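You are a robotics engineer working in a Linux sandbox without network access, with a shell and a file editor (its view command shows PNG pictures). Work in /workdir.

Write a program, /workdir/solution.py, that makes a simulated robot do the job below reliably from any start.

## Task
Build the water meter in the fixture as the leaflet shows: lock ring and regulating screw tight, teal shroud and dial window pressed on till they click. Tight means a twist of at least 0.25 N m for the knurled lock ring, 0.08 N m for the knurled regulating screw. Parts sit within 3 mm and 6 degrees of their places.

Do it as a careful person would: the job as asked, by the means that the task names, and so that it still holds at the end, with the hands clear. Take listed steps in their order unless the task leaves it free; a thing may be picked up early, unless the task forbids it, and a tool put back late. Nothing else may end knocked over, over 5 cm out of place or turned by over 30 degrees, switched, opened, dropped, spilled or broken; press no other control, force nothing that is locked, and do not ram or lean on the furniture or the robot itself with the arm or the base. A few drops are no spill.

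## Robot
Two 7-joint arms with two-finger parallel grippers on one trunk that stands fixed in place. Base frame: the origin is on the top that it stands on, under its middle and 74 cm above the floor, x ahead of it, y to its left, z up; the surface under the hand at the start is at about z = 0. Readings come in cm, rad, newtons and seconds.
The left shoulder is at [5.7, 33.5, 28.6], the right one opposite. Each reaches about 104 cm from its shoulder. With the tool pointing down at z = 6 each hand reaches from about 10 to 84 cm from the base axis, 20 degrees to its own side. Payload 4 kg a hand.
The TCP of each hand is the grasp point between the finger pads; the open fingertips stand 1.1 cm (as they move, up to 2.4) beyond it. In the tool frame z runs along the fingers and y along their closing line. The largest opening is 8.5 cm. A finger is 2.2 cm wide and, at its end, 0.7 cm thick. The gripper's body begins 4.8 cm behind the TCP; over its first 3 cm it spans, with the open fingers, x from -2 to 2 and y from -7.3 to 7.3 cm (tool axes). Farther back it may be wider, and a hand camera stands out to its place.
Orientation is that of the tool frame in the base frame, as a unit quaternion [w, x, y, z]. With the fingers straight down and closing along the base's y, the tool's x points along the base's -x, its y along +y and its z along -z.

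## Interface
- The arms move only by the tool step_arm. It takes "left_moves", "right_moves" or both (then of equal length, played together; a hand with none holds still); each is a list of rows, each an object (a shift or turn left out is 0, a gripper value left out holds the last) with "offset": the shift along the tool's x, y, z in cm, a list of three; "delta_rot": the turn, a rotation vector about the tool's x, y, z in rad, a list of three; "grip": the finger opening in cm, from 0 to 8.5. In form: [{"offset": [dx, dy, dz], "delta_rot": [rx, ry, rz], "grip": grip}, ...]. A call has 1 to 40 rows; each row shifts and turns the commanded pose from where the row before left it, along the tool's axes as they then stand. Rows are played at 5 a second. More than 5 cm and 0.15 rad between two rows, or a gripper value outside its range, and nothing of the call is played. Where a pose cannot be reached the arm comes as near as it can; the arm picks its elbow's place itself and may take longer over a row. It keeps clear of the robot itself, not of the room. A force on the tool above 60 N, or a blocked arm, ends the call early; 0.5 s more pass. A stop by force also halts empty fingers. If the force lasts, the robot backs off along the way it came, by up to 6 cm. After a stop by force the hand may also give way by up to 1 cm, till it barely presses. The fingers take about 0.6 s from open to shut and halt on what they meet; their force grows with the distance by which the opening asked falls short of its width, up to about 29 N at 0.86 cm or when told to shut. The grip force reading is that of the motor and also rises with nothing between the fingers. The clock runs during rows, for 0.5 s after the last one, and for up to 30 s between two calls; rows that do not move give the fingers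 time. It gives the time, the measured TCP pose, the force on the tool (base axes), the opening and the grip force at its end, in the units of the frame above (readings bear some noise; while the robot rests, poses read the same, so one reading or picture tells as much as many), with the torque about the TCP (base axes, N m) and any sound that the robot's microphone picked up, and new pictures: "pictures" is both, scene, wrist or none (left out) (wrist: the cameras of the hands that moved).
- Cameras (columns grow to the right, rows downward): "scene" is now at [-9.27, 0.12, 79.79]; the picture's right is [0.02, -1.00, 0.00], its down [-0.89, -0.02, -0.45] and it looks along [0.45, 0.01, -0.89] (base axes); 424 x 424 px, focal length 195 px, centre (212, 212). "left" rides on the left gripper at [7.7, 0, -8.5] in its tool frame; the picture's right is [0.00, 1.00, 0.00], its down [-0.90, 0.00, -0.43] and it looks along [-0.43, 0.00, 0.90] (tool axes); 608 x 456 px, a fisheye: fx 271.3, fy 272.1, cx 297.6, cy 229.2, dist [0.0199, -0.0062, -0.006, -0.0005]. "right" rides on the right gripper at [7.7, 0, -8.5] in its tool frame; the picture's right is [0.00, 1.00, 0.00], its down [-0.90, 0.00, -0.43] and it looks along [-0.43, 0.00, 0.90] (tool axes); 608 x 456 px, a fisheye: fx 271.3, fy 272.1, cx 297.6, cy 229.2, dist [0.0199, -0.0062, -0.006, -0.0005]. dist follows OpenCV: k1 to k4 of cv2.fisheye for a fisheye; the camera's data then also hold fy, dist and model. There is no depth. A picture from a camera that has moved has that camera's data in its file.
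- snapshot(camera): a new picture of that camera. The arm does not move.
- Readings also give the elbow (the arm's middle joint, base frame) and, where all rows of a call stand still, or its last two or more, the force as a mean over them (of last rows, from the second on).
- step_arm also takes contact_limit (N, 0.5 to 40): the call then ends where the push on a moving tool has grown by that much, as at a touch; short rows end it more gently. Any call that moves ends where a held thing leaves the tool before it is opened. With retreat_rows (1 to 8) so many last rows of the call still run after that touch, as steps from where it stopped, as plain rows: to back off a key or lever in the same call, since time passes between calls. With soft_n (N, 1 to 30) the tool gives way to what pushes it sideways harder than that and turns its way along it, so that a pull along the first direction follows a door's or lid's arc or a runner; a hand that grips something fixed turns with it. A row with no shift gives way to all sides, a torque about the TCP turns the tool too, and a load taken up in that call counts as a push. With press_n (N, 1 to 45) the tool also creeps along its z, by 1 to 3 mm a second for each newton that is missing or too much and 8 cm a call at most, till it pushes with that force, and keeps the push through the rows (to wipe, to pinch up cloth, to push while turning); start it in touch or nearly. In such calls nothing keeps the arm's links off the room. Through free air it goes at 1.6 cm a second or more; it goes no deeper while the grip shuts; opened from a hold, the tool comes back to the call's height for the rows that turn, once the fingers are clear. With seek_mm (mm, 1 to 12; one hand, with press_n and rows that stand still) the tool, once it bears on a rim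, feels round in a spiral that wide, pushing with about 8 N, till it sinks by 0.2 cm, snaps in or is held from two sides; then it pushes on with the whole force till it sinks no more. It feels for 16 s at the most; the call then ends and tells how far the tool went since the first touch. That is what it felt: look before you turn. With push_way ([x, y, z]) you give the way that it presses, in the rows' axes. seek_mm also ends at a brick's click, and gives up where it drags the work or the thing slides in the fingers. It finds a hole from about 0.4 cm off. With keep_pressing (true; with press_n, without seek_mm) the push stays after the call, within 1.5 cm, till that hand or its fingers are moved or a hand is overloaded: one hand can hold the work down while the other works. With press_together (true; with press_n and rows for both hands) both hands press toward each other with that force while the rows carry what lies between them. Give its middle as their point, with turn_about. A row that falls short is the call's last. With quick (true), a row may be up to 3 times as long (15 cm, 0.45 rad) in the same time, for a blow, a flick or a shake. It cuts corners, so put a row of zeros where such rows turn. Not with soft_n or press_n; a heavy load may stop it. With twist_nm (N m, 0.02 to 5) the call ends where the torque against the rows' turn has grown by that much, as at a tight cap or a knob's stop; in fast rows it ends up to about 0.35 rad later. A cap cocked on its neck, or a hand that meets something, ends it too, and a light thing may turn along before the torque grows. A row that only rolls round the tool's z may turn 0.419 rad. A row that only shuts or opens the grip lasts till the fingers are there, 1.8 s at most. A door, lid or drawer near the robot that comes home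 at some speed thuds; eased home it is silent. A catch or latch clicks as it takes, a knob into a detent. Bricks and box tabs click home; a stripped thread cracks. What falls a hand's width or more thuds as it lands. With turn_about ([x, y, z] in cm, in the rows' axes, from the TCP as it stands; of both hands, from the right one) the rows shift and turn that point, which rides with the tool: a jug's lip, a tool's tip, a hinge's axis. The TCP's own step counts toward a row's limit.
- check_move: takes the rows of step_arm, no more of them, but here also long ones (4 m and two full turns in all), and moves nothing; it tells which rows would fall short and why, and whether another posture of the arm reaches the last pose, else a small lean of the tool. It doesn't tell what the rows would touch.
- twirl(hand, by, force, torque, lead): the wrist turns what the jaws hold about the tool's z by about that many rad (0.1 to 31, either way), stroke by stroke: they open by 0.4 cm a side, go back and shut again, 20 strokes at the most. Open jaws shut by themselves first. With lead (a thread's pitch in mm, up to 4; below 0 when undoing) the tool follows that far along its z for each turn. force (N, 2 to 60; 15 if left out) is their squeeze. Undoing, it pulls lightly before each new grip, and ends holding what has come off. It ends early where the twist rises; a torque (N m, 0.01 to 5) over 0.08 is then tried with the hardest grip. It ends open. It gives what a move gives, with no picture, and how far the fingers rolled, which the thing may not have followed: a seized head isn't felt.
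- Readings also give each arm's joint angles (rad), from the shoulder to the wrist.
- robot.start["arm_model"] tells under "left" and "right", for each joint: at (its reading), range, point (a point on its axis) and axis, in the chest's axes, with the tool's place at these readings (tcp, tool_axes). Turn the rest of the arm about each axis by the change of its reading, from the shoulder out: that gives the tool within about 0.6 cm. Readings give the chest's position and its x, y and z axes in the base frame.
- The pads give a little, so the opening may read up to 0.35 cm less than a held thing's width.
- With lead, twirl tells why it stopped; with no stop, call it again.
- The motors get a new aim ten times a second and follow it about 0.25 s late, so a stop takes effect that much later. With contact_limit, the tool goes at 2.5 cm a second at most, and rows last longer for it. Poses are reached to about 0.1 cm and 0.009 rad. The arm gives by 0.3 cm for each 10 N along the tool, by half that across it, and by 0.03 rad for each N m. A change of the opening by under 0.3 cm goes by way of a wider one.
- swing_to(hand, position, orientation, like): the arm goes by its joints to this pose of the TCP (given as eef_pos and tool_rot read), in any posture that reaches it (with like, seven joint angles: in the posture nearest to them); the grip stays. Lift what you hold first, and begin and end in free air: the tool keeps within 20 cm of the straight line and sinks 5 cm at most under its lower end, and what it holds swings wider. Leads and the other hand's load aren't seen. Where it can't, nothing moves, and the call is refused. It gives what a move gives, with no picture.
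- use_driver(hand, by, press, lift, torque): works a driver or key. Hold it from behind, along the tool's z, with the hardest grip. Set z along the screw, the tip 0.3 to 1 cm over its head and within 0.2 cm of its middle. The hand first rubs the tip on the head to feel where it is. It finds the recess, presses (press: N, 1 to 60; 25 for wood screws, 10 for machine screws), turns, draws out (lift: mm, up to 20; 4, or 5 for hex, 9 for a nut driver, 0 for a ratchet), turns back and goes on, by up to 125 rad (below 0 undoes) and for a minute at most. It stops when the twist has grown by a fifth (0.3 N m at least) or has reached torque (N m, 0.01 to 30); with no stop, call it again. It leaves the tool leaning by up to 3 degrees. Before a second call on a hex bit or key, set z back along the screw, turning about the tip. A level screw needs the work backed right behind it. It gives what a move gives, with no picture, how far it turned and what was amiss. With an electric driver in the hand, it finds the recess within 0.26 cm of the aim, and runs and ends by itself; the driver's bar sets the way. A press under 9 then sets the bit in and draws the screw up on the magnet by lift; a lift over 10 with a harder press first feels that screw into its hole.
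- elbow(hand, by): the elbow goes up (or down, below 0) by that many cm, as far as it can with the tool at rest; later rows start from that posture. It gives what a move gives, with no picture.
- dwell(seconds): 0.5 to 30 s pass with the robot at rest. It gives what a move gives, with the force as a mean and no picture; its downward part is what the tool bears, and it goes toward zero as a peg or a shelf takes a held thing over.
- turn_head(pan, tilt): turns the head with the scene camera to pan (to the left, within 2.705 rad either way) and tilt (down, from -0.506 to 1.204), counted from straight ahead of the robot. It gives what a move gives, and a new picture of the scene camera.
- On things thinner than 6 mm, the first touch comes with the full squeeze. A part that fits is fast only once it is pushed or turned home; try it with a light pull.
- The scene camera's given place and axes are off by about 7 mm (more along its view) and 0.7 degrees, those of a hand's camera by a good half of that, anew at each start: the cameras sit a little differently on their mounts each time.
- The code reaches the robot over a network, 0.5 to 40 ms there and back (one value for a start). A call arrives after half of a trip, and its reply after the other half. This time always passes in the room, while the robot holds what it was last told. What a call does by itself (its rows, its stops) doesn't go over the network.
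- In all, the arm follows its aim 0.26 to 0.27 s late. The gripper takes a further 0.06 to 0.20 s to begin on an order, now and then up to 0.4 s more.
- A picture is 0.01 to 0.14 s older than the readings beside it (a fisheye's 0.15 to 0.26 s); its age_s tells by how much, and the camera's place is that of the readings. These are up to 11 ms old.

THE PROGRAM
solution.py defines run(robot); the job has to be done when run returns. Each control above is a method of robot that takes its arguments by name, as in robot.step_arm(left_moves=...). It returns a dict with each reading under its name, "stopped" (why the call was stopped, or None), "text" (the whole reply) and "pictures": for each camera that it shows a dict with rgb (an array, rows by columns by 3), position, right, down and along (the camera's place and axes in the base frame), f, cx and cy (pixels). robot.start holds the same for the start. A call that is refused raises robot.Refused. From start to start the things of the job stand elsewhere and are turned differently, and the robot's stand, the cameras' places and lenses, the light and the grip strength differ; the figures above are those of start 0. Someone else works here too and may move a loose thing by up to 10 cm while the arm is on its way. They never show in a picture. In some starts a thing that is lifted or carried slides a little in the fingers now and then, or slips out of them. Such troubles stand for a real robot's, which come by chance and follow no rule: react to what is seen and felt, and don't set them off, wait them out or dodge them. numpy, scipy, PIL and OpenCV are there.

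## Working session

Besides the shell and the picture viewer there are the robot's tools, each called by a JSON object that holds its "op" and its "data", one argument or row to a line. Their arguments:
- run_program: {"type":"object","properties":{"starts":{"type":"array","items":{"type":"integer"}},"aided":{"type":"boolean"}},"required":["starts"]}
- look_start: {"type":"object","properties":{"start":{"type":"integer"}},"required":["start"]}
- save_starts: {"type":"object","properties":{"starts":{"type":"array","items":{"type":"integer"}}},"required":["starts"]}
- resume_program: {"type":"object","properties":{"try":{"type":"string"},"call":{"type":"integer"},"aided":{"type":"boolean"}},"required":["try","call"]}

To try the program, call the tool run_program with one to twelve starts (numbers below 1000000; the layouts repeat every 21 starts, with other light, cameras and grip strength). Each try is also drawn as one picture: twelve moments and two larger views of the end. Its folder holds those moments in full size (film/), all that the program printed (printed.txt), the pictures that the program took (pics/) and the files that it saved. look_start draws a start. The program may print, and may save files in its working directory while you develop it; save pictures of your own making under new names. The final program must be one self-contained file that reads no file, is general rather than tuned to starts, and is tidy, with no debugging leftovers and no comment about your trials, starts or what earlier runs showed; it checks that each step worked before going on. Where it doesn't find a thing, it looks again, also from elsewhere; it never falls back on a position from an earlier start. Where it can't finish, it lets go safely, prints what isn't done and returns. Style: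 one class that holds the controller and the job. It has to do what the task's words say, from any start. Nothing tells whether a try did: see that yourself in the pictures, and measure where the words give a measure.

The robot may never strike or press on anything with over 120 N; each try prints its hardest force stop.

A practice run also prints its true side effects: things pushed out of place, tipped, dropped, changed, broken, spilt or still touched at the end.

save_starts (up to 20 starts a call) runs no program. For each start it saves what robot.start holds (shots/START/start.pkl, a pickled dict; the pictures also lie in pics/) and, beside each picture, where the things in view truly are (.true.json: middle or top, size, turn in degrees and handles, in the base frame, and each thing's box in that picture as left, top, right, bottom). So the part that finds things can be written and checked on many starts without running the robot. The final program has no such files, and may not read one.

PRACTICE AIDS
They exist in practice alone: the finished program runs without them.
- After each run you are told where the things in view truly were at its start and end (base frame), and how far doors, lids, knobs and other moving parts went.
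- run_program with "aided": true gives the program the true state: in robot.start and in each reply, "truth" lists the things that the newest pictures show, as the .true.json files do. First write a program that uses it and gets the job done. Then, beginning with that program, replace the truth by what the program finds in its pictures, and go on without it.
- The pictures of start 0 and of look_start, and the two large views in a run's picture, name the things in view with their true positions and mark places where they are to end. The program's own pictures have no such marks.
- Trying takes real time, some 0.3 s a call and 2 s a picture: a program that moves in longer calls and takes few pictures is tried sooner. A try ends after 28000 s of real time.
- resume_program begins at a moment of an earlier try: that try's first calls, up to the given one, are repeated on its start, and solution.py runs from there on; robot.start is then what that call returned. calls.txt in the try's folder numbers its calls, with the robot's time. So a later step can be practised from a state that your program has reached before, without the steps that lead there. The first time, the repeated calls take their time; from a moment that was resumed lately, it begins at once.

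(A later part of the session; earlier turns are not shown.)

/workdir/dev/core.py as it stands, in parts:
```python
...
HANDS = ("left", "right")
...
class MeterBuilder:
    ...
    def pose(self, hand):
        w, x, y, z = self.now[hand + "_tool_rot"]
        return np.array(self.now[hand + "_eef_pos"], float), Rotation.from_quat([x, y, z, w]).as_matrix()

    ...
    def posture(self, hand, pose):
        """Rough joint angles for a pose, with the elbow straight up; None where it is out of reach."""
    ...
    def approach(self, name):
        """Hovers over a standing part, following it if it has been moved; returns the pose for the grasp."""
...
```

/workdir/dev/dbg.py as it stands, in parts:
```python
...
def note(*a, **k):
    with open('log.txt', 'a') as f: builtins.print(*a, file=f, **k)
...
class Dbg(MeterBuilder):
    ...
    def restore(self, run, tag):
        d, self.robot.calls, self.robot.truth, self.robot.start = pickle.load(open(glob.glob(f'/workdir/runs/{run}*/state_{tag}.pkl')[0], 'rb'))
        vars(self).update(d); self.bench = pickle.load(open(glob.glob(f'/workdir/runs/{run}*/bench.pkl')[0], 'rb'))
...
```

```bash
cd /workdir; f=runs/047_start119/log.txt; grep -n "blocked\|leant" $f | cut -c1-600; n=$(grep -n "blocked" $f | head -1 | cut -d: -f1); sed -n "$((n-60)),$((n+30))p" $f | cut -c1-220; grep -c "blocked\|leant" runs/04[0-7]*/log.txt | grep -v ":0"; cat runs/038_start63/printed.txt | cut -c1-300
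```

```text
338:   >> 499 step_arm ['the left upper arm leant on something, up to 69 N']
339:[845 #499] move left [35.41  8.11  8.11] miss [ 2.79 -4.78  0.4 ] [ 0.03 -1.3  57.88] F [0.2, -0.2, -0.2] stopped in row 21 (left hand): the arm was blocked (upper arm on somet
340:PRINT Trying again: the left hand did not get where it should (stopped in row 21 (left hand): the arm was blocked (upper arm on something outside); the commanded pose is now the measured one).
343:   >> 505 step_arm ['the left upper arm leant on something, up to 32 N']
344:[851 #505] move left [35.58  7.97 23.51] miss [  2.21  -5.54 -10.2 ] [ 0.03 -1.08 -3.65] F [0.8, 0.4, 0.3] stopped in row 2 (left hand): the arm was blocked; the commanded pose 
345:PRINT While looking for the cover: the left hand did not get where it should (stopped in row 2 (left hand): the arm was blocked; the commanded pose is now the measured one).
348:   >> 507 step_arm ['the left upper arm leant on something, up to 33 N']
349:[853 #507] move left [53.35 20.45 36.  ] miss [-14.85 -18.52 -21.39] [ -0.33  -1.37 -26.02] F [-0.1, -0.3, 0.1] stopped in row 3 (left hand): the arm was blocked (upper arm on someth
    truth True err [ 0.03 -0.01 -0.08] tilt 66 yaw 54.0 
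[730 #427] move right [ 48.65 -56.89  36.  ] miss [ 0.06 -0.01  0.03] [ 0.11 -0.62 -0.1 ] F [-0.2, 0.4, 0.0] None
[735 #429] move left [49.85 -7.41 11.25] miss [ 0.02  0.09 -0.03] [ 0.12 -0.    0.18] F [-1.0, 0.2, -0.5] None
[735 #429] salvage impeller 10.057 left [49.85 -7.48  6.25] [-0.   -0.01 -1.  ] 1.606 49
[739 #431] move left [49.85 -7.47  6.75] miss [ 0.07  0.11 -0.05] [ 0.12 -0.    0.18] F [-0.5, -0.6, 0.1] None
[740 #432] trim 1 [-0.04  0.01  0.08]
[741 #433] move left [49.85 -7.48  6.25] miss [ 0.03  0.09 -0.  ] [ 0.12 -0.2   0.18] F [0.8, 0.2, 1.0] None
[744 #436] trim 2 [ 0.03 -0.01  0.02]
[745 #437] gripped impeller 1.7 1.606 35.1 [ 0.03 -0.01  0.01]
[746 #438] move left [49.86 -7.54  8.28] miss [0.02 0.02 0.03] [0.09 0.06 0.13] F [-0.9, 0.3, -0.5] None
[752 #440] move left [55.63  3.6   3.86] miss [ 0.08  0.08 -0.13] [-0.39 -0.09  0.11] F [0.7, 0.7, -0.8] None
[754 #441] move left [55.63  3.6   3.06] miss [-0.02 -0.06 -0.01] [ 0.42 -0.09 -0.14] F [0.6, -0.5, 0.8] None
[756 #442] move left [55.63  3.6   1.96] miss [-0.05 -0.02  0.29] [ 0.33 -0.09  0.04] F [0.9, -0.8, 0.1] stopped in row 11 (left hand): the force on the tool changed by as muc
[756 #442] put down impeller [58.11  3.58  0.  ] [-0.05 -0.02 -0.01] 13.241 [ 0.83 -0.   -0.56]
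[757 #443] move left [55.58  3.58  2.31] miss [ 0.01 -0.1  -0.04] [0. 0. 0.] F [-0.1, -0.2, 0.0] None
[761 #445] move left [52.67  3.58  7.58] miss [-0.03  0.07  0.1 ] [0. 0. 0.] F [0.0, 0.0, 0.2] None
[766 #448] move left [59.32  3.23 11.03] miss [-0.04  0.06 -0.06] [-0.56  0.3  -0.06] F [-0.5, 0.2, 0.2] None
   >> 451 check_move ['left hand would fall short: row 3, 4, 5, 6, 7 (row 3: joint 7 at its end (1 is at the shoulder); short by 0.4 cm and 0.279 rad; another posture of the arm reaches the last pose)']
[767 #451] check left hand would fall short: row 3, 4, 5, 6, 7 (row 3: joint 7 at its end (1 is at the shoulder); short by 0.4 cm and 0.279 rad; another posture of the arm reaches the last pose)
[770 #453] move left [58.55  4.55 11.03] miss [-0.    0.12 -0.05] [ 0.28 -0.02 -0.24] F [-0.2, 0.2, 0.3] None
   >> 456 check_move ['left hand would fall short: row 7, 8, 9, 10, 11 (row 7: joint 7 at its end (1 is at the shoulder); short by 0.1 cm and 0.175 rad; another posture of the arm reaches the last pose)']
[772 #456] check left hand would fall short: row 7, 8, 9, 10, 11 (row 7: joint 7 at its end (1 is at the shoulder); short by 0.1 cm and 0.175 rad; another posture of the arm reaches the last pose)
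   >> 457 check_move ['left hand would fall short: row 7, 8, 9, 10, 11, 12, 13 (row 7: joint 7 at its end (1 is at the shoulder); short by 0.1 cm and 0.14 rad; another posture of the arm reaches the last pose)']
[772 #457] check left hand would fall short: row 7, 8, 9, 10, 11, 12, 13 (row 7: joint 7 at its end (1 is at the shoulder); short by 0.1 cm and 0.14 rad; another posture of the arm reaches the last pose)
   >> 458 check_move ['left hand would fall short: row 7, 8, 9 (row 7: joint 7 at its end (1 is at the shoulder); short by 0.6 cm and 0.419 rad; another posture of the arm reaches the last pose)']
[772 #458] check left hand would fall short: row 7, 8, 9 (row 7: joint 7 at its end (1 is at the shoulder); short by 0.6 cm and 0.419 rad; another posture of the arm reaches the last pose)
[774 #460] move left [61.16  4.58 10.61] miss [-0.01 -0.03 -0.08] [-0.02  0.42  0.26] F [-0.9, -0.5, 0.3] None
[775 #462] fit impeller [58.41  3.47  0.  ] off seat [ 8.31 10.99 -1.8 ] tilt 0.0 share 0.789 look 1.152 colour 0.82 merit 100.864
    truth True err [ 0.01 -0.03 -0.  ] tilt 0 yaw -151.0 
[788 #464] move left [58.41  3.47  9.23] miss [-0.08  0.03  0.04] [ 0.1  -0.26  0.12] F [0.1, 0.6, -0.1] None
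[789 #466] spot impeller [np.float32(0.64), np.float32(0.64)] [58.36  3.43  0.  ] 0.795 0.3
[794 #468] move left [58.36  3.43  4.73] miss [-0.06  0.04  0.02] [ 0.18 -0.08  0.41] F [-1.0, -1.3, -0.6] None
[795 #469] trim 1 [ 0.04 -0.03  0.05]
[796 #470] move left [58.36  3.43  4.23] miss [ 0.06  0.11 -0.02] [ 0.18 -0.08  0.41] F [0.4, 0.2, 0.0] None
[798 #473] trim 2 [ 0.04 -0.03 -0.04]
[800 #474] gripped impeller 1.0 1.0 34.9 [-0.05 -0.01 -0.02]
[801 #476] held impeller 0.779 [-0.02 -0.03  0.  ]
[802 #477] move left [58.38  3.41  6.23] miss [-0.07  0.03 -0.02] [ 0.13 -0.05  0.28] F [-0.7, -0.1, -0.5] None
[805 #478] move left [50.07 -7.48 10.31] miss [-0.05 -0.09 -0.04] [-0.35  0.29  0.06] F [-0.2, -0.1, -0.2] None
[806 #480] hold impeller -0.012 0.788 0.779 1.0
[808 #481] move left [50.07 -7.48  7.86] miss [ 0.04 -0.02  0.05] [-0.35  0.29  0.06] F [0.4, -0.7, -0.7] None
[808 #481] trim 0 [ 0.04 -0.02  0.05]
[814 #482] move left [50.07 -7.48  5.56] miss [0.1  0.03 0.43] [-0.35  0.29  0.06] F [-0.5, 0.4, 1.1] stopped in row 23 (left hand): the force on the tool changed by as muc
[814 #482] lowered impeller [ 0.08  0.01 -0.02] [-0.5, 0.4, 1.1] 1.0
[814 #483] move left [50.17 -7.45  6.05] miss [-0.03 -0.05  0.05] [0. 0. 0.] F [0.2, 0.8, -0.2] None
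[818 #485] move left [50.18 -7.44  9.57] miss [-0.07  0.02  0.02] [0. 0. 0.] F [-0.9, -0.5, -0.3] None
   >> 487 check_move ['left hand would fall short: row 1, 2, 3, 4 (row 1: joint 7 at its end (1 is at the shoulder); short by 0.3 cm and 0.157 rad; another posture of the arm reaches the last pose)']
[819 #487] check left hand would fall short: row 1, 2, 3, 4 (row 1: joint 7 at its end (1 is at the shoulder); short by 0.3 cm and 0.157 rad; another posture of the arm reaches the last pose)
[822 #489] move left [48.7  -7.52  9.11] miss [-0.11 -0.01  0.01] [-0.  -0.2 -0.2] F [0.2, -0.2, -0.7] None
   >> 492 check_move ['left hand would fall short: row 5, 6, 7 (row 5: joint 7 at its end (1 is at the shoulder); short by 0.3 cm and 0.349 rad; another posture of the arm reaches the last pose)']
[823 #492] check left hand would fall short: row 5, 6, 7 (row 5: joint 7 at its end (1 is at the shoulder); short by 0.3 cm and 0.349 rad; another posture of the arm reaches the last pose)
   >> 493 check_move ['left hand would fall short: row 4, 5, 6, 7, 8, 9 (row 4: joint 7 at its end (1 is at the shoulder); short by 0.3 cm and 0.227 rad; another posture of the arm reaches the last pose)']
[823 #493] check left hand would fall short: row 4, 5, 6, 7, 8, 9 (row 4: joint 7 at its end (1 is at the shoulder); short by 0.3 cm and 0.227 rad; another posture of the arm reaches the last pose)
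[827 #495] move left [50.33 -8.9   9.11] miss [-0.03 -0.08  0.  ] [ 0.02 -0.28 -0.04] F [0.5, -0.6, -0.2] None
[828 #497] fit impeller [50.1  -7.51  1.75] off seat [ 0.01  0.02 -0.05] tilt 0.075 share 0.875 look 0.71 colour 0.873 merit 91.669
    truth True err [ 0.   -0.01 -0.05] tilt 0 yaw -179.0 
[828 #497] host body [0.12 0.02 1.  ] 0.675 [ 0.01  0.02 -0.05] 0.075
TRUTH impeller [0.12 0.04] [1.8, 4.6] 0 -179.0
CHECKPOINT cover 497
   >> 499 step_arm ['the left upper arm leant on something, up to 69 N']
[845 #499] move left [35.41  8.11  8.11] miss [ 2.79 -4.78  0.4 ] [ 0.03 -1.3  57.88] F [0.2, -0.2, -0.2] stopped in row 21 (left hand): the arm was blocked (upper arm on somet
PRINT Trying again: the left hand did not get where it should (stopped in row 21 (left hand): the arm was blocked (upper arm on something outside); the commanded pose is now the measured one).
[846 #500] move left [38.2   3.33  8.57] miss [ 0.    0.01 -0.06] [-0.19  0.07 -0.  ] F [-0.9, 0.1, 1.0] None
[848 #502] move left [38.16  3.32 12.12] miss [-0.03  0.06 -0.01] [-0.45 -0.04 -0.  ] F [0.3, -0.4, 0.6] None
   >> 505 step_arm ['the left upper arm leant on something, up to 32 N']
[851 #505] move left [35.58  7.97 23.51] miss [  2.21  -5.54 -10.2 ] [ 0.03 -1.08 -3.65] F [0.8, 0.4, 0.3] stopped in row 2 (left hand): the arm was blocked; the commanded pose 
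PRINT While looking for the cover: the left hand did not get where it should (stopped in row 2 (left hand): the arm was blocked; the commanded pose is now the measured one).
   >> 506 check_move ['left hand would fall short: row 5, 6, 7, 8 (row 5: joint 6, 7 at its end (1 is at the shoulder); short by 2.0 cm and 0.105 rad; another posture of the arm reaches the last pose)']
[851 #506] check left hand would fall short: row 5, 6, 7, 8 (row 5: joint 6, 7 at its end (1 is at the shoulder); short by 2.0 cm and 0.105 rad; another posture of the arm reaches the last pose)
   >> 507 step_arm ['the left upper arm leant on something, up to 33 N']
[853 #507] move left [53.35 20.45 36.  ] miss [-14.85 -18.52 -21.39] [ -0.33  -1.37 -26.02] F [-0.1, -0.3, 0.1] stopped in row 3 (left hand): the arm was blocked (upper arm on someth
[863 #508] swing left [-0.    0.04  0.03] [0.253, 0.426, -0.002, 1.141, -0.002, 1.569, 0.218] [22.72, 29.13, 66.97]
[867 #510] move right [50.14 -7.31 23.51] miss [ 0.08 -0.12 -0.03] [0.   0.   0.04] F [0.3, 0.8, -0.2] None
[873 #514] move right [50.27 -7.66 23.51] miss [0.01 0.03 0.15] [ 0.24 -0.51  0.4 ] F [-0.1, -0.1, 1.1] None
[874 #516] upright hunch cover 0.905 [35.41  8.17  0.  ]
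[878 #517] move right [ 48.65 -56.89  36.  ] miss [-0.07  0.05 -0.08] [ 0.37 -0.26 -0.1 ] F [0.3, 0.5, -0.4] None
[882 #519] move left [35.91  7.3  10.26] miss [-0.04  0.1  -0.08] [0.23 0.79 0.72] F [0.4, 0.3, -0.1] None
[887 #523] move left [36.18  8.81 10.26] miss [-0.09 -0.02 -0.06] [0.75 0.27 0.23] F [-0.4, 0.2, -0.4] None
[894 #527] move left [34.65  7.52 10.26] miss [0.04 0.03 0.01] [ 0.19  0.07 -0.4 ] F [0.7, -0.2, 0.5] None
[895 #529] fit cover [35.43  8.12  0.  ] off seat [-14.67  15.64  -3.  ] tilt 0.0 share 0.791 look 1.492 colour 0.925 merit 172.732
    truth True err [0.03 0.02 0.05] tilt 0 yaw 7.0 
[902 #531] move left [35.43  8.12  8.11] miss [-0.07 -0.01 -0.07] [ 0.02  0.45 -0.19] F [0.1, 0.4, 0.2] None
[903 #533] spot cover [np.float32(0.93), np.float32(0.93)] [35.41  8.12  0.  ] 0.609 0.3
[906 #535] move left [35.41  8.12  8.11] miss [-0.03 -0.04  0.01] [ 0.28 -0.    0.  ] F [0.3, 0.1, -0.9] None
[906 #537] spot cover [np.float32(0.92), np.float32(0.92)] [35.41  8.15  0.  ] 0.684 0.3
[911 #539] move left [35.41  8.15  3.61] miss [-0.1   0.    0.02] [0.42 0.14 0.28] F [-1.3, -0.7, 0.0] None
[913 #542] trim 2 [-0.05  0.    0.03]
[915 #543] move left [35.41  8.15  3.11] miss [-0.02 -0.04 -0.  ] [0.14 0.14 0.28] F [-0.1, 0.3, -1.0] None
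[915 #543] trim 0 [-0.02 -0.04 -0.  ]
[916 #544] gripped cover 1.91 2.0 34.6 [-0.01 -0.04  0.02]
[917 #546] held cover 0.584 [-0.02  0.01  0.  ]
runs/047_start119/log.txt:8
Trying again: the fingers did not get the strainer.
Trying again: tossed chamber 5/10.
Trying again: the fingers did not get the chamber.
Trying again: the fingers did not get the chamber.
Trying again: the fingers did not get the chamber.
Trying again: the fingers did not get the chamber.
Trying again: the fingers did not get the chamber.
Trying again: the fingers did not get the chamber.
Trying again: the fingers did not get the chamber.
Trying again: the chamber did not come up with the hand.
Trying again: the fingers did not get the chamber.
Trying again: the fingers did not get the chamber.
Trying again: the fingers did not get the chamber.
Trying again: the left hand did not get where it should (stopped in row 22 (left hand): the arm was blocked (u
Trying again: the fingers did not get the chamber.
Stopped: the chamber could not be put in. Not built in: chamber, impeller, cover, seal, plate, shield, lock, r
built 2 time 2238.9 real 2136 cpu 532
```

```bash
cd /workdir; sed -n 485,510p runs/047_start119/calls.txt | cut -c1-300; ls runs/047_start119/*.pkl | sed -n 60,130p | xargs -n1 basename | tr '\n' ' '; grep -h "elbow\|swing" runs/047_start119/log.txt | cut -c1-250
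```

```text
485 817.5 s step_arm
486 818.9 s step_arm
487 819.0 s check_move
488 819.0 s check_move
489 822.2 s step_arm
490 823.2 s dwell
491 823.2 s snapshot
492 823.3 s check_move
493 823.3 s check_move
494 823.4 s check_move
495 827.1 s step_arm
496 828.1 s dwell
497 828.2 s snapshot
498 839.5 s check_move
499 844.9 s step_arm
500 845.7 s step_arm
501 846.4 s step_arm
502 848.4 s step_arm
503 849.1 s step_arm
504 849.4 s check_move
505 851.1 s step_arm
506 851.4 s check_move
507 853.2 s step_arm
508 862.8 s swing_to
509 862.9 s check_move
510 867.2 s step_arm
v046_chamber_seek.pkl v047_chamber_examine.pkl v048_chamber_examine.pkl v049_chamber_examine.pkl v050_chamber_examine.pkl v051_chamber_examine.pkl v052_chamber_examine.pkl v053_chamber_seek.pkl v054_chamber_seek.pkl v055_chamber_examine.pkl v056_chamber_examine.pkl v057_chamber_examine.pkl v058_chamber_approach.pkl v059_chamber_approach.pkl v060_chamber_pick.pkl v061_chamber_approach.pkl v062_chamber_approach.pkl v063_chamber_pick.pkl v064_chamber_check_hold.pkl v065_chamber_advance.pkl v066_chamber_advance.pkl v067_impeller_approach.pkl v068_impeller_approach.pkl v069_impeller_pick.pkl v070_impeller_seek.pkl v071_impeller_seek.pkl v072_impeller_examine.pkl v073_impeller_examine.pkl v074_impeller_examine.pkl v075_impeller_examine.pkl v076_impeller_examine.pkl v077_impeller_examine.pkl v078_impeller_approach.pkl v079_impeller_pick.pkl v080_impeller_check_hold.pkl v081_impeller_advance.pkl v082_impeller_advance.pkl v083_cover_seek.pkl v084_cover_seek.pkl v085_cover_examine.pkl v086_cover_examine.pkl v087_cover_examine.pkl v088_cover_approach.pkl v089_cover_approach.pkl v090_cover_pick.pkl v091_cover_check_hold.pkl v092_cover_advance.pkl v093_cover_advance.pkl v094_seal_approach.pkl v095_seal_approach.pkl v096_seal_pick.pkl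 v097_seal_check_hold.pkl v098_seal_advance.pkl v099_seal_advance.pkl v100_plate_approach.pkl v101_plate_pick.pkl v102_plate_check_hold.pkl v103_plate_advance.pkl v104_plate_advance.pkl v105_shield_approach.pkl v106_shield_pick.pkl v107_shield_approach.pkl v108_shield_pick.pkl v109_shield_seek.pkl v110_shield_seek.pkl v111_shield_examine.pkl v112_shield_examine.pkl v113_shield_examine.pkl v114_shield_approach.pkl v115_shield_pick.pkl v116_shield_check_hold.pkl    >> 102 elbow ['right hand out of reach, approached as far as the arm can: row 1']
[205 #102] elbow right [-0.887, 0.508, -0.691, 1.124, 0.316, 1.611, -0.026] [-0.789, 0.469, -0.49, 1.129, 0.215, 1.59, 0.049]
   >> 385 elbow ['right hand out of reach, approached as far as the arm can: row 1']
[634 #385] elbow right [0.082, 0.588, 1.171, 1.159, -0.541, 1.709, 0.639] [-0.337, 0.429, 0.297, 1.141, -0.122, 1.588, 0.307]
[863 #508] swing left [-0.    0.04  0.03] [0.253, 0.426, -0.002, 1.141, -0.002, 1.569, 0.218] [22.72, 29.13, 66.97]
```

```bash
cd /workdir; cat > dev/x5.py <<'EOF'
class Watch(Dbg):
    def move(self, hand, *goals, **k):
        r = super().move(hand, *goals, **k)
        note('      joints', np.array(self.now[hand + '_joint angles']), 'elbow', self.now[hand + '_elbow'], 'pred', self.posture(hand, self.pose(hand)))
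        return r
def run(robot):
    b = Watch(robot); b.restore('047_start119', 'cover'); b.aim = {h: b.pose(h) for h in HANDS}
    for h in HANDS: note(h, b.now[h + '_joint angles'], b.now[h + '_elbow'], b.posture(h, b.pose(h)))
    note(b.robot.start['arm_model']['left'])
    try: b.approach('cover')
    except Exception as e: note(traceback.format_exc())
EOF
cat dev/core.py dev/dbg.py dev/x5.py > solution.py
```

```text
(no output)
```

{"op": "resume_program", "data": {
  "try": "047_start119",
  "call": 497,
  "aided": true
}}

```text
start 119: the program ran to its end; ended at 834 s after 2 calls; force stops 0; side effects: none; picture: runs/048_start119/film.png
truly, at the start (base frame, cm): brass meter body middle [38.9, -20.4, 1.8], turned -39.0 degrees; blue strainer ring middle [35.7, -4.1, 0.9], turned 11.0 degrees; black measuring chamber middle [23.2, -9.6, 0.9], turned -24.0 degrees; white impeller middle [18.0, -0.2, 1.4], turned -11.0 degrees; orange chamber cover middle [35.4, 8.1, 0.7], turned 7.0 degrees; red seal ring middle [19.6, 7.5, 1.0], turned -28.0 degrees; brass sealing plate middle [62.2, -18.5, 0.7], turned 22.0 degrees; steel shield ring middle [75.0, -11.8, 0.5], turned -13.0 degrees; dial register middle [66.6, -9.9, 1.6], turned -29.0 degrees; knurled lock ring middle [84.5, -14.2, 1.1], turned 17.0 degrees; teal shroud middle [72.0, -1.3, 1.4], turned -8.0 degrees; white dial window middle [65.2, 6.7, 0.7], turned 1.0 degrees; knurled regulating screw middle [79.0, 7.0, 1.8], turned 0.0 degrees; leaflet middle [56.8, 21.9, 13.3], turned 1.0 degrees
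truly, at the end (base frame, cm): brass meter body middle [50.1, -7.5, 2.8], turned 0.0 degrees; blue strainer ring middle [50.1, -7.5, 2.4], turned -109.0 degrees; black measuring chamber middle [50.0, -7.5, 2.4], turned 70.0 degrees; white impeller middle [50.1, -7.5, 3.2], turned -179.0 degrees; orange chamber cover middle [35.4, 8.1, 0.7], turned 7.0 degrees; red seal ring middle [19.6, 7.5, 1.0], turned -28.0 degrees; brass sealing plate middle [62.2, -18.5, 0.7], turned 22.0 degrees; steel shield ring middle [75.0, -11.8, 0.5], turned -13.0 degrees; dial register middle [66.6, -9.9, 1.6], turned -29.0 degrees; knurled lock ring middle [84.5, -14.2, 1.1], turned 17.0 degrees; teal shroud middle [72.0, -1.3, 1.4], turned -8.0 degrees; white dial window middle [65.2, 6.7, 0.7], turned 1.0 degrees; knurled regulating screw middle [79.0, 7.0, 1.8], turned 0.0 degrees; leaflet middle [56.8, 21.9, 13.3], turned 1.0 degrees
```

```bash
cd /workdir; cat runs/048_start119/log.txt | cut -c1-1500; cat runs/048_start119/printed.txt
```

```text
left [0.396, 1.079, -0.894, 1.124, -2.339, -1.272, 0.176] [39.99, 19.74, 48.8] [ 0.77  0.91  0.    1.13  0.    1.1  -2.51]
right [-0.496, 0.426, 0.035, 1.143, -0.019, 1.569, 0.229] [21.01, -41.8, 66.85] [-0.5   0.43  0.    1.14  0.    1.57  0.2 ]
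{'at': [0.23178, 0.39444, -0.44349, 1.45334, 0.17052, 1.33186, 2.4562], 'range': [[-3.05433, 3.05433], [-2.19911, 2.19911], [-3.05433, 3.05433], [0.03491, 2.53073], [-3.05433, 3.05433], [-2.04204, 2.04204], [-3.05433, 3.05433]], 'point': [[6.0, 33.0, -12.83], [6.12, 33.52, 0.0], [14.14, 32.29, 19.43], [21.63, 29.93, 38.95], [36.92, 16.6, 34.13], [44.88, 10.07, 31.63], [44.87, 10.05, 14.88]], 'axis': [[0.0, 0.0, -1.0], [0.2298, 0.9733, 0.0], [0.374, -0.0883, 0.9232], [0.5931, 0.7881, -0.1649], [0.7519, -0.6154, -0.2365], [0.6333, 0.7739, 0.0001], [0.0002, 0.0, -1.0]], 'slides': [False, False, False, False, False, False, False], 'tcp': [44.87, 10.05, 0.68], 'tool_axes': [[-1.0, 0.0004, -0.0002], [0.0004, 1.0, 0.0], [0.0002, 0.0, -1.0]]}
   >> 499 step_arm ['the left upper arm leant on something, up to 67 N']
[834 #499] move left [35.41  8.11  8.11] miss [ 2.73 -4.76  0.43] [-0.26 -1.25 50.87] F [0.9, -1.0, 0.6] stopped in row 21 (left hand): the arm was blocked (upper arm on somet
      joints [ 0.03  1.09 -1.35  1.83 -1.99 -1.26  1.94] elbow [43.18, 33.04, 48.55] pred [ 0.76  0.59  0.    1.85  0.    0.69 -0.22]
Traceback (most recent call last):
  File "solution.py", line 1895, in run
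    try: b.approach('cover')
         ~~~~~~~~~~^^^^^^^^^
  File "solution.py", line 1416, in approach
    grasp = self.reach(self.grasps(name), HOVER).pose
            ~~~~~~~~~~^^^^^^^^^^^^^^^^^^^^^^^^^^
  File "solution.py", line 1240, in reach
    self.go(best.hand, *way)
    ~~~~~~~^^^^^^^^^^^^^^^^^
  File "solution.py", line 1077, in go
    raise Trouble(f"the {hand} hand did not get where it should ({stopped or 'out of reach'})")
<run_path>.Trouble: the left hand did not get where it should (stopped in row 21 (left hand): the arm was blocked (upper arm on something outside); the commanded pose is now the measured one)
```

```bash
cd /workdir; for d in runs/043* runs/047*; do echo "$d j7:$(grep -c '>>.*joint 7 at its end' $d/log.txt) short:$(grep -c '>>.*would fall short' $d/log.txt) swing:$(grep -c '\] swing' $d/log.txt) elbow:$(grep -c '\] elbow' $d/log.txt) putdown:$(grep -c '\] put down' $d/log.txt)"; done; grep -h "\] swing\|\] elbow" runs/043*/log.txt runs/047*/log.txt | cut -c1-200 | head -60
```

```text
runs/043_start100 j7:0 short:0 swing:1 elbow:0 putdown:2
runs/043_start101 j7:0 short:0 swing:0 elbow:0 putdown:3
runs/043_start102 j7:0 short:8 swing:0 elbow:2 putdown:2
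runs/043_start103 j7:0 short:0 swing:0 elbow:1 putdown:2
runs/043_start92 j7:0 short:0 swing:0 elbow:0 putdown:1
runs/043_start93 j7:0 short:0 swing:1 elbow:1 putdown:2
runs/043_start94 j7:0 short:0 swing:0 elbow:2 putdown:0
runs/043_start95 j7:0 short:2 swing:1 elbow:1 putdown:1
runs/043_start96 j7:0 short:0 swing:0 elbow:0 putdown:2
runs/043_start97 j7:0 short:0 swing:0 elbow:0 putdown:2
runs/043_start98 j7:0 short:0 swing:0 elbow:0 putdown:4
runs/043_start99 j7:0 short:0 swing:0 elbow:0 putdown:0
runs/047_start104 j7:0 short:2 swing:0 elbow:2 putdown:4
runs/047_start105 j7:25 short:28 swing:0 elbow:7 putdown:7
runs/047_start106 j7:0 short:0 swing:0 elbow:0 putdown:1
runs/047_start107 j7:0 short:0 swing:0 elbow:0 putdown:1
runs/047_start108 j7:1 short:19 swing:0 elbow:4 putdown:2
runs/047_start109 j7:3 short:39 swing:0 elbow:8 putdown:2
runs/047_start110 j7:0 short:0 swing:0 elbow:1 putdown:3
runs/047_start111 j7:0 short:0 swing:0 elbow:1 putdown:0
runs/047_start118 j7:0 short:0 swing:1 elbow:0 putdown:4
runs/047_start119 j7:7 short:14 swing:1 elbow:2 putdown:9
[13 #4] swing right [ 0.03 -0.03 -0.07] [0.269, 0.445, -0.002, 1.115, 0.002, 1.581, 0.197] [23.56, -28.71, 66.55]
[23 #9] elbow left [-0.124, 0.489, 0.691, 1.129, -0.3, 1.621, 0.438] [-0.232, 0.459, 0.478, 1.126, -0.202, 1.599, 0.361]
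[414 #251] elbow right [-0.183, 0.461, 0.572, 1.14, -0.243, 1.602, 0.401] [-0.33, 0.438, 0.309, 1.133, -0.127, 1.587, 0.311]
[14 #5] elbow right [-0.141, 0.515, -0.754, 1.133, 0.349, 1.616, -0.058] [0.143, 0.429, -0.208, 1.148, 0.091, 1.573, 0.14]
[14 #4] swing right [ 0.05 -0.03 -0.02] [0.288, 0.445, 0.028, 1.114, -0.009, 1.585, 0.206] [23.5, -28.2, 66.64]
[256 #146] elbow left [-0.115, 0.49, 0.73, 1.143, -0.323, 1.618, 0.468] [-0.201, 0.466, 0.562, 1.14, -0.244, 1.599, 0.407]
[13 #5] elbow right [-0.12, 0.506, -0.695, 1.131, 0.312, 1.611, -0.033] [-0.068, 0.482, -0.583, 1.136, 0.255, 1.597, 0.01]
[49 #28] elbow right [-0.895, 0.511, -0.7, 1.122, 0.318, 1.609, -0.023] [-0.845, 0.489, -0.593, 1.126, 0.264, 1.599, 0.019]
[14 #4] swing right [ 0.02 -0.02 -0.01] [0.269, 0.447, 0.0, 1.112, -0.002, 1.585, 0.204] [23.33, -28.51, 66.62]
[249 #137] elbow left [-0.103, 0.485, 0.731, 1.145, -0.319, 1.62, 0.461] [-0.199, 0.457, 0.546, 1.138, -0.234, 1.6, 0.393]
[1420 #812] elbow right [-0.958, 0.569, -0.876, 1.107, 0.422, 1.639, -0.098] [-0.817, 0.496, -0.555, 1.112, 0.25, 1.597, 0.028]
[1822 #973] elbow left [0.145, 0.759, 1.546, 1.159, 2.346, -1.855, -2.325] [-0.201, 0.456, 0.545, 1.147, 2.911, -1.6, -2.751]
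[946 #578] elbow left [0.126, 0.71, 1.433, 1.138, 2.421, -1.81, -2.382] [-0.147, 0.478, 0.651, 1.129, 2.864, -1.621, -2.71]
[1025 #621] elbow left [0.131, 0.721, 1.466, 1.157, 2.4, -1.817, -2.354] [-0.25, 0.45, 0.466, 1.141, 2.944, -1.595, -2.768]
[1608 #939] elbow right [-1.096, 0.901, -1.689, 1.117, -2.161, -1.929, 2.665] [-0.955, 0.545, -0.84, 1.124, -2.747, -1.623, 3.058]
[1690 #992] elbow left [0.136, 0.771, 1.552, 1.143, 2.33, -1.866, -2.325] [-0.199, 0.469, 0.552, 1.133, 2.902, -1.607, -2.745]
[1703 #999] elbow right [-1.077, 0.731, -1.339, 1.107, -2.421, -1.77, 2.831] [-0.979, 0.579, -0.942, 1.11, -2.681, -1.655, 3.011]
[1722 #1005] elbow left [0.08, 0.623, 1.218, 1.143, 2.552, -1.731, -2.475] [-0.176, 0.475, 0.602, 1.131, 2.876, -1.613, -2.723]
[2060 #1133] elbow right [-1.084, 0.876, -1.628, 1.101, -2.197, -1.908, 2.693] [-0.942, 0.553, -0.84, 1.11, -2.738, -1.635, 3.053]
[478 #251] elbow right [-0.96, 0.559, -0.874, 1.107, 0.417, 1.644, -0.101] [-0.819, 0.485, -0.553, 1.115, 0.246, 1.602, 0.024]
[1050 #613] elbow left [0.143, 0.71, 1.456, 1.155, 2.417, -1.808, -2.37] [-0.363, 0.431, 0.246, 1.134, 3.046, -1.587, -2.852]
[1232 #733] elbow left [0.134, 0.653, 1.365, 1.173, 2.489, -1.758, -2.412] [-0.161, 0.45, 0.621, 1.157, 2.887, -1.604, -2.721]
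[1560 #870] elbow left [0.15, 0.756, 1.555, 1.171, 2.347, -1.85, -2.314] [-0.176, 0.456, 0.59, 1.159, 2.892, -1.597, -2.731]
[463 #261] elbow right [-0.887, 0.508, -0.689, 1.122, 0.316, 1.609, -0.023] [-0.794, 0.473, -0.499, 1.126, 0.222, 1.592, 0.047]
[778 #450] elbow left [0.141, 0.761, 1.541, 1.143, 2.344, -1.864, -2.335] [-0.239, 0.457, 0.471, 1.127, 2.941, -1.609, -2.779]
[979 #613] elbow left [0.138, 0.695, 1.433, 1.168, 2.436, -1.798, -2.377] [-0.14, 0.463, 0.66, 1.154, 2.864, -1.613, -2.71]
[1430 #827] elbow left [0.147, 0.764, 1.571, 1.176, 2.33, -1.854, -2.299] [-0.134, 0.464, 0.677, 1.164, 2.85, -1.602, -2.698]
[1723 #956] elbow left [0.133, 0.693, 1.415, 1.164, 2.438, -1.791, -2.379] [-0.152, 0.464, 0.637, 1.155, 2.869, -1.606, -2.71]
[2139 #1178] elbow left [0.145, 0.759, 1.548, 1.164, 2.346, -1.854, -2.314] [-0.182, 0.459, 0.583, 1.154, 2.894, -1.602, -2.728]
[2346 #1272] elbow left [0.14, 0.724, 1.471, 1.161, 2.398, -1.813, -2.358] [-0.244, 0.449, 0.461, 1.148, 2.95, -1.588, -2.777]
[2647 #1429] elbow left [0.138, 0.726, 1.482, 1.157, 2.389, -1.824, -2.353] [-0.183, 0.459, 0.585, 1.145, 2.892, -1.604, -2.733]
[855 #481] elbow right [-0.148, 0.475, 0.66, 1.14, -0.29, 1.613, 0.442] [-0.255, 0.45, 0.457, 1.136, -0.199, 1.593, 0.37]
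[260 #138] elbow right [-0.93, 0.546, -0.815, 1.1, 0.391, 1.642, -0.079] [-0.749, 0.468, -0.426, 1.112, 0.19, 1.597, 0.07]
[13 #4] swing right [0.01 0.   0.01] [0.271, 0.447, 0.002, 1.112, 0.0, 1.587, 0.202] [23.72, -28.94, 66.29]
[205 #102] elbow right [-0.887, 0.508, -0.691, 1.124, 0.316, 1.611, -0.026] [-0.789, 0.469, -0.49, 1.129, 0.215, 1.59, 0.049]
[634 #385] elbow right [0.082, 0.588, 1.171, 1.159, -0.541, 1.709, 0.639] [-0.337, 0.429, 0.297, 1.141, -0.122, 1.588, 0.307]
[863 #508] swing left [-0.    0.04  0.03] [0.253, 0.426, -0.002, 1.141, -0.002, 1.569, 0.218] [22.72, 29.13, 66.97]
```

```bash
cd /workdir; grep -H "\] put down" runs/043*/log.txt runs/047*/log.txt | cut -c6-200; cat dev/ed.py
```

```text
043_start100/log.txt:[572 #367] put down lock [ 73.13 -23.38   0.  ] [0.03 0.06 0.11] 0.313 [ 0.25  0.07 -0.97]
043_start100/log.txt:[941 #560] put down screw [70.13  3.62  0.  ] [-0.05  0.1   0.03] 0.189 [ 0.25 -0.07 -0.97]
043_start101/log.txt:[562 #357] put down lock [ 73.13 -20.39   0.  ] [0.08 0.01 0.08] 0.145 [ 0.13  0.04 -0.99]
043_start101/log.txt:[760 #435] put down shroud [67.13 -2.39  0.  ] [ 0.05 -0.02  0.05] 0.113 [ 0.12  0.07 -0.99]
043_start101/log.txt:[927 #536] put down screw [67.13  0.61  0.  ] [-0.01 -0.01  0.03] 0.204 [ 0.25 -0.07 -0.97]
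043_start102/log.txt:[588 #387] put down plate [38.61  6.14  0.  ] [-0.1  -0.05  0.08] 0.085 [ 0.  0. -1.]
043_start102/log.txt:[769 #538] put down lock [35.61  9.14  0.  ] [-0.03 -0.02  0.08] 0.057 [-0.04  0.14 -0.99]
043_start103/log.txt:[608 #388] put down lock [ 73.12 -23.4    0.  ] [-0.13 -0.1   0.05] 0.091 [ 0.42  0.11 -0.9 ]
043_start103/log.txt:[961 #561] put down screw [70.12  6.6   0.  ] [ 0.09 -0.06  0.03] 0.084 [ 0.18 -0.18 -0.97]
043_start92/log.txt:[337 #201] put down impeller [41.63 25.12  0.  ] [ 0.06 -0.12  0.02] 0.163 [-0.13  0.06 -0.99]
043_start93/log.txt:[658 #399] put down lock [36.63  5.13  0.  ] [ 0.02 -0.03  0.08] 0.303 [ 0.1  -0.1  -0.99]
043_start93/log.txt:[889 #501] put down register [33.63  2.13  0.  ] [-0.09  0.06  0.1 ] 0.092 [ 0. -0. -1.]
043_start95/log.txt:[560 #350] put down lock [33.64 -0.87  0.  ] [-0.01 -0.02  0.06] 0.335 [ 0.07 -0.25 -0.97]
043_start96/log.txt:[232 #138] put down body [11.62 10.13  0.  ] [-0.12 -0.    0.61] 0.405 [-0.  0. -1.]
043_start96/log.txt:[803 #532] put down lock [14.62 -1.87  0.  ] [0.13 0.02 0.07] 0.25 [-0.07  0.12 -0.99]
043_start97/log.txt:[533 #343] put down shield [ 67.13 -20.41   0.  ] [ 0.04 -0.04  0.03] 0.035 [ 0.12  0.07 -0.99]
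043_start97/log.txt:[925 #561] put down screw [67.13  3.59  0.  ] [0.04 0.03 0.04] 0.036 [ 0.25 -0.07 -0.97]
043_start98/log.txt:[710 #416] put down shield [ 73.11 -17.38   0.  ] [0.11 0.1  0.04] 0.204 [ 0.13  0.04 -0.99]
043_start98/log.txt:[778 #471] put down lock [ 73.11 -20.38   0.  ] [ 0.03 -0.06  0.05] 0.044 [ 0.35  0.09 -0.93]
043_start98/log.txt:[979 #555] put down shroud [ 70.11 -17.38   0.  ] [0.02 0.03 0.07] 0.095 [ 0.12  0.07 -0.99]
043_start98/log.txt:[1155 #668] put down screw [64.11  0.62  0.  ] [ 0.01 -0.06  0.1 ] 0.192 [ 0.25 -0.07 -0.97]
047_start104/log.txt:[354 #205] put down chamber [29.65 19.14  0.  ] [ 0.02 -0.04  0.  ] 65.738 [-0.32 -0.88 -0.36]
047_start104/log.txt:[451 #276] put down impeller [35.65 34.14  0.  ] [-0.    0.1   0.07] 0.127 [-0.14 -0.02 -0.99]
047_start104/log.txt:[1407 #806] put down screw [41.65  4.14  0.  ] [ 0.09 -0.   -0.01] 82.998 [ 0.08  0.93 -0.36]
047_start104/log.txt:[1478 #836] put down screw [38.65  4.14  0.  ] [-0.04 -0.03  0.08] 0.137 [-0.11 -0.9  -0.42]
047_start105/log.txt:[333 #177] put down strainer [38.64 10.12  0.  ] [-0.   -0.04  0.05] 0.261 [ 0.55  0.23 -0.8 ]
047_start105/log.txt:[483 #283] put down chamber [11.64 -1.88  0.  ] [0.06 0.04 0.03] 66.827 [-0.56 -0.74 -0.36]
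047_start105/log.txt:[551 #313] put down chamber [11.64 13.12  0.  ] [0.06 0.03 0.21] 64.556 [-0.74 -0.56 -0.36]
047_start105/log.txt:[1074 #645] put down lock [38.64  4.12  0.  ] [0.08 0.03 0.07] 0.126 [-0.01 -0.   -1.  ]
047_start105/log.txt:[1366 #779] put down shroud [ 38.64 -13.88   0.  ] [0.02 0.   0.11] 65.896 [ 0.89 -0.27 -0.36]
047_start105/log.txt:[1422 #814] put down shroud [ 38.64 -13.88   0.  ] [ 0.08 -0.05  0.18] 0.282 [ 0.86 -0.28 -0.43]
047_start105/log.txt:[1595 #933] put down window [38.64  4.12  0.  ] [-0.05 -0.03  0.14] 0.31 [ 0.01  0.18 -0.98]
047_start106/log.txt:[620 #359] put down seal [38.63 13.14  0.  ] [-0.04  0.02 -0.15] 0.048 [-0. -0. -1.]
047_start107/log.txt:[369 #206] put down strainer [33.63  2.12  0.  ] [0.02 0.03 0.12] 0.118 [-0.15  0.12 -0.98]
047_start108/log.txt:[624 #311] put down impeller [44.63  1.14  0.  ] [ 0.08  0.01 -0.01] 5.991 [ 0.19 -0.91 -0.36]
047_start108/log.txt:[1339 #783] put down lock [38.63  4.14  0.  ] [0.09 0.03 0.25] 0.279 [ 0.13 -0.25 -0.96]
047_start109/log.txt:[527 #287] put down impeller [35.64 22.12  0.  ] [ 0.07 -0.02  0.09] 47.606 [ 0.05 -0.93 -0.36]
047_start109/log.txt:[1004 #632] put down lock [38.64 -1.88  0.  ] [-0.07 -0.11  0.1 ] 0.201 [-0.1  -0.1  -0.99]
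047_start110/log.txt:[615 #375] put down shield [33.63  0.15  0.  ] [-0.03 -0.08  0.06] 0.018 [-0.1   0.1  -0.99]
047_start110/log.txt:[705 #440] put down lock [33.63 -5.85  0.  ] [ 0.03 -0.08  0.07] 0.216 [-0.1  -0.1  -0.99]
047_start110/log.txt:[1000 #568] put down shroud [39.63 -2.85  0.  ] [-0.02  0.04  0.08] 0.195 [ 0.61 -0.01 -0.79]
047_start118/log.txt:[619 #393] put down shield [ 67.11 -20.38   0.  ] [0.13 0.05 0.05] 0.047 [ 0.12  0.07 -0.99]
047_start118/log.txt:[813 #532] put down lock [ 67.11 -20.38   0.  ] [-0.05 -0.02  0.02] 76.436 [ 0.93  0.02 -0.36]
047_start118/log.txt:[1097 #659] put down register [ 49.11 -20.38   0.  ] [ 0.06 -0.    0.21] 0.334 [-0.12 -0.09 -0.99]
047_start118/log.txt:[1377 #843] put down screw [67.11  3.62  0.  ] [-0.09  0.04  0.05] 0.228 [ 0.25 -0.07 -0.97]
047_start119/log.txt:[319 #170] put down strainer [ 73.11 -20.42   0.  ] [-0.05 -0.01  0.1 ] 0.115 [ 0.82  0.38 -0.43]
047_start119/log.txt:[483 #278] put down chamber [ 73.11 -20.42   0.  ] [ 0.1  -0.07  0.19] 54.947 [ 0.89  0.28 -0.36]
047_start119/log.txt:[569 #343] put down chamber [ 73.11 -20.42   0.  ] [0.08 0.01 0.06] 0.274 [ 0.13  0.04 -0.99]
047_start119/log.txt:[756 #442] put down impeller [58.11  3.58  0.  ] [-0.05 -0.02 -0.01] 13.241 [ 0.83 -0.   -0.56]
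047_start119/log.txt:[1078 #664] put down shield [ 73.11 -17.42   0.  ] [0.03 0.02 0.02] 0.033 [ 0.13  0.04 -0.99]
047_start119/log.txt:[1198 #759] put down lock [ 73.11 -20.42   0.  ] [-0.03  0.07  0.04] 0.091 [ 0.35  0.09 -0.93]
047_start119/log.txt:[1421 #847] put down register [ 52.11 -17.42   0.  ] [-0.03  0.03  0.02] 0.216 [ 0.   -0.01 -1.  ]
047_start119/log.txt:[1514 #917] put down shroud [ 70.11 -17.42   0.  ] [0.07 0.09 0.05] 0.11 [ 0.12  0.07 -0.99]
047_start119/log.txt:[1749 #1071] put down screw [64.11  0.58  0.  ] [ 0.02 -0.04  0.05] 0.174 [ 0.25 -0.07 -0.97]
class Ed:
    def __init__(self, path='/workdir/dev/core.py'): self.path = path; self.s = open(path).read()
    def rep(self, a, b):
        assert self.s.count(a) == 1, (self.s.count(a), a); self.s = self.s.replace(a, b)
    def between(self, a, b, new):
        i = self.s.index(a); j = self.s.index(b, i + 1) if b else len(self.s); self.s = self.s[:i] + new + self.s[j:]
    def method(self, name, new):
        import re
        m = re.search(r'(    @staticmethod\n)?    def %s\(' % name, self.s); i = m.start()
        n = re.compile(r'\n\n(    @staticmethod|    def |    # ---|\ndef )').search(self.s, m.end())
        self.s = self.s[:i] + new.strip('\n') + (self.s[n.start():] if n else '\n')
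    def save(self): open(self.path, 'w').write(self.s)
```

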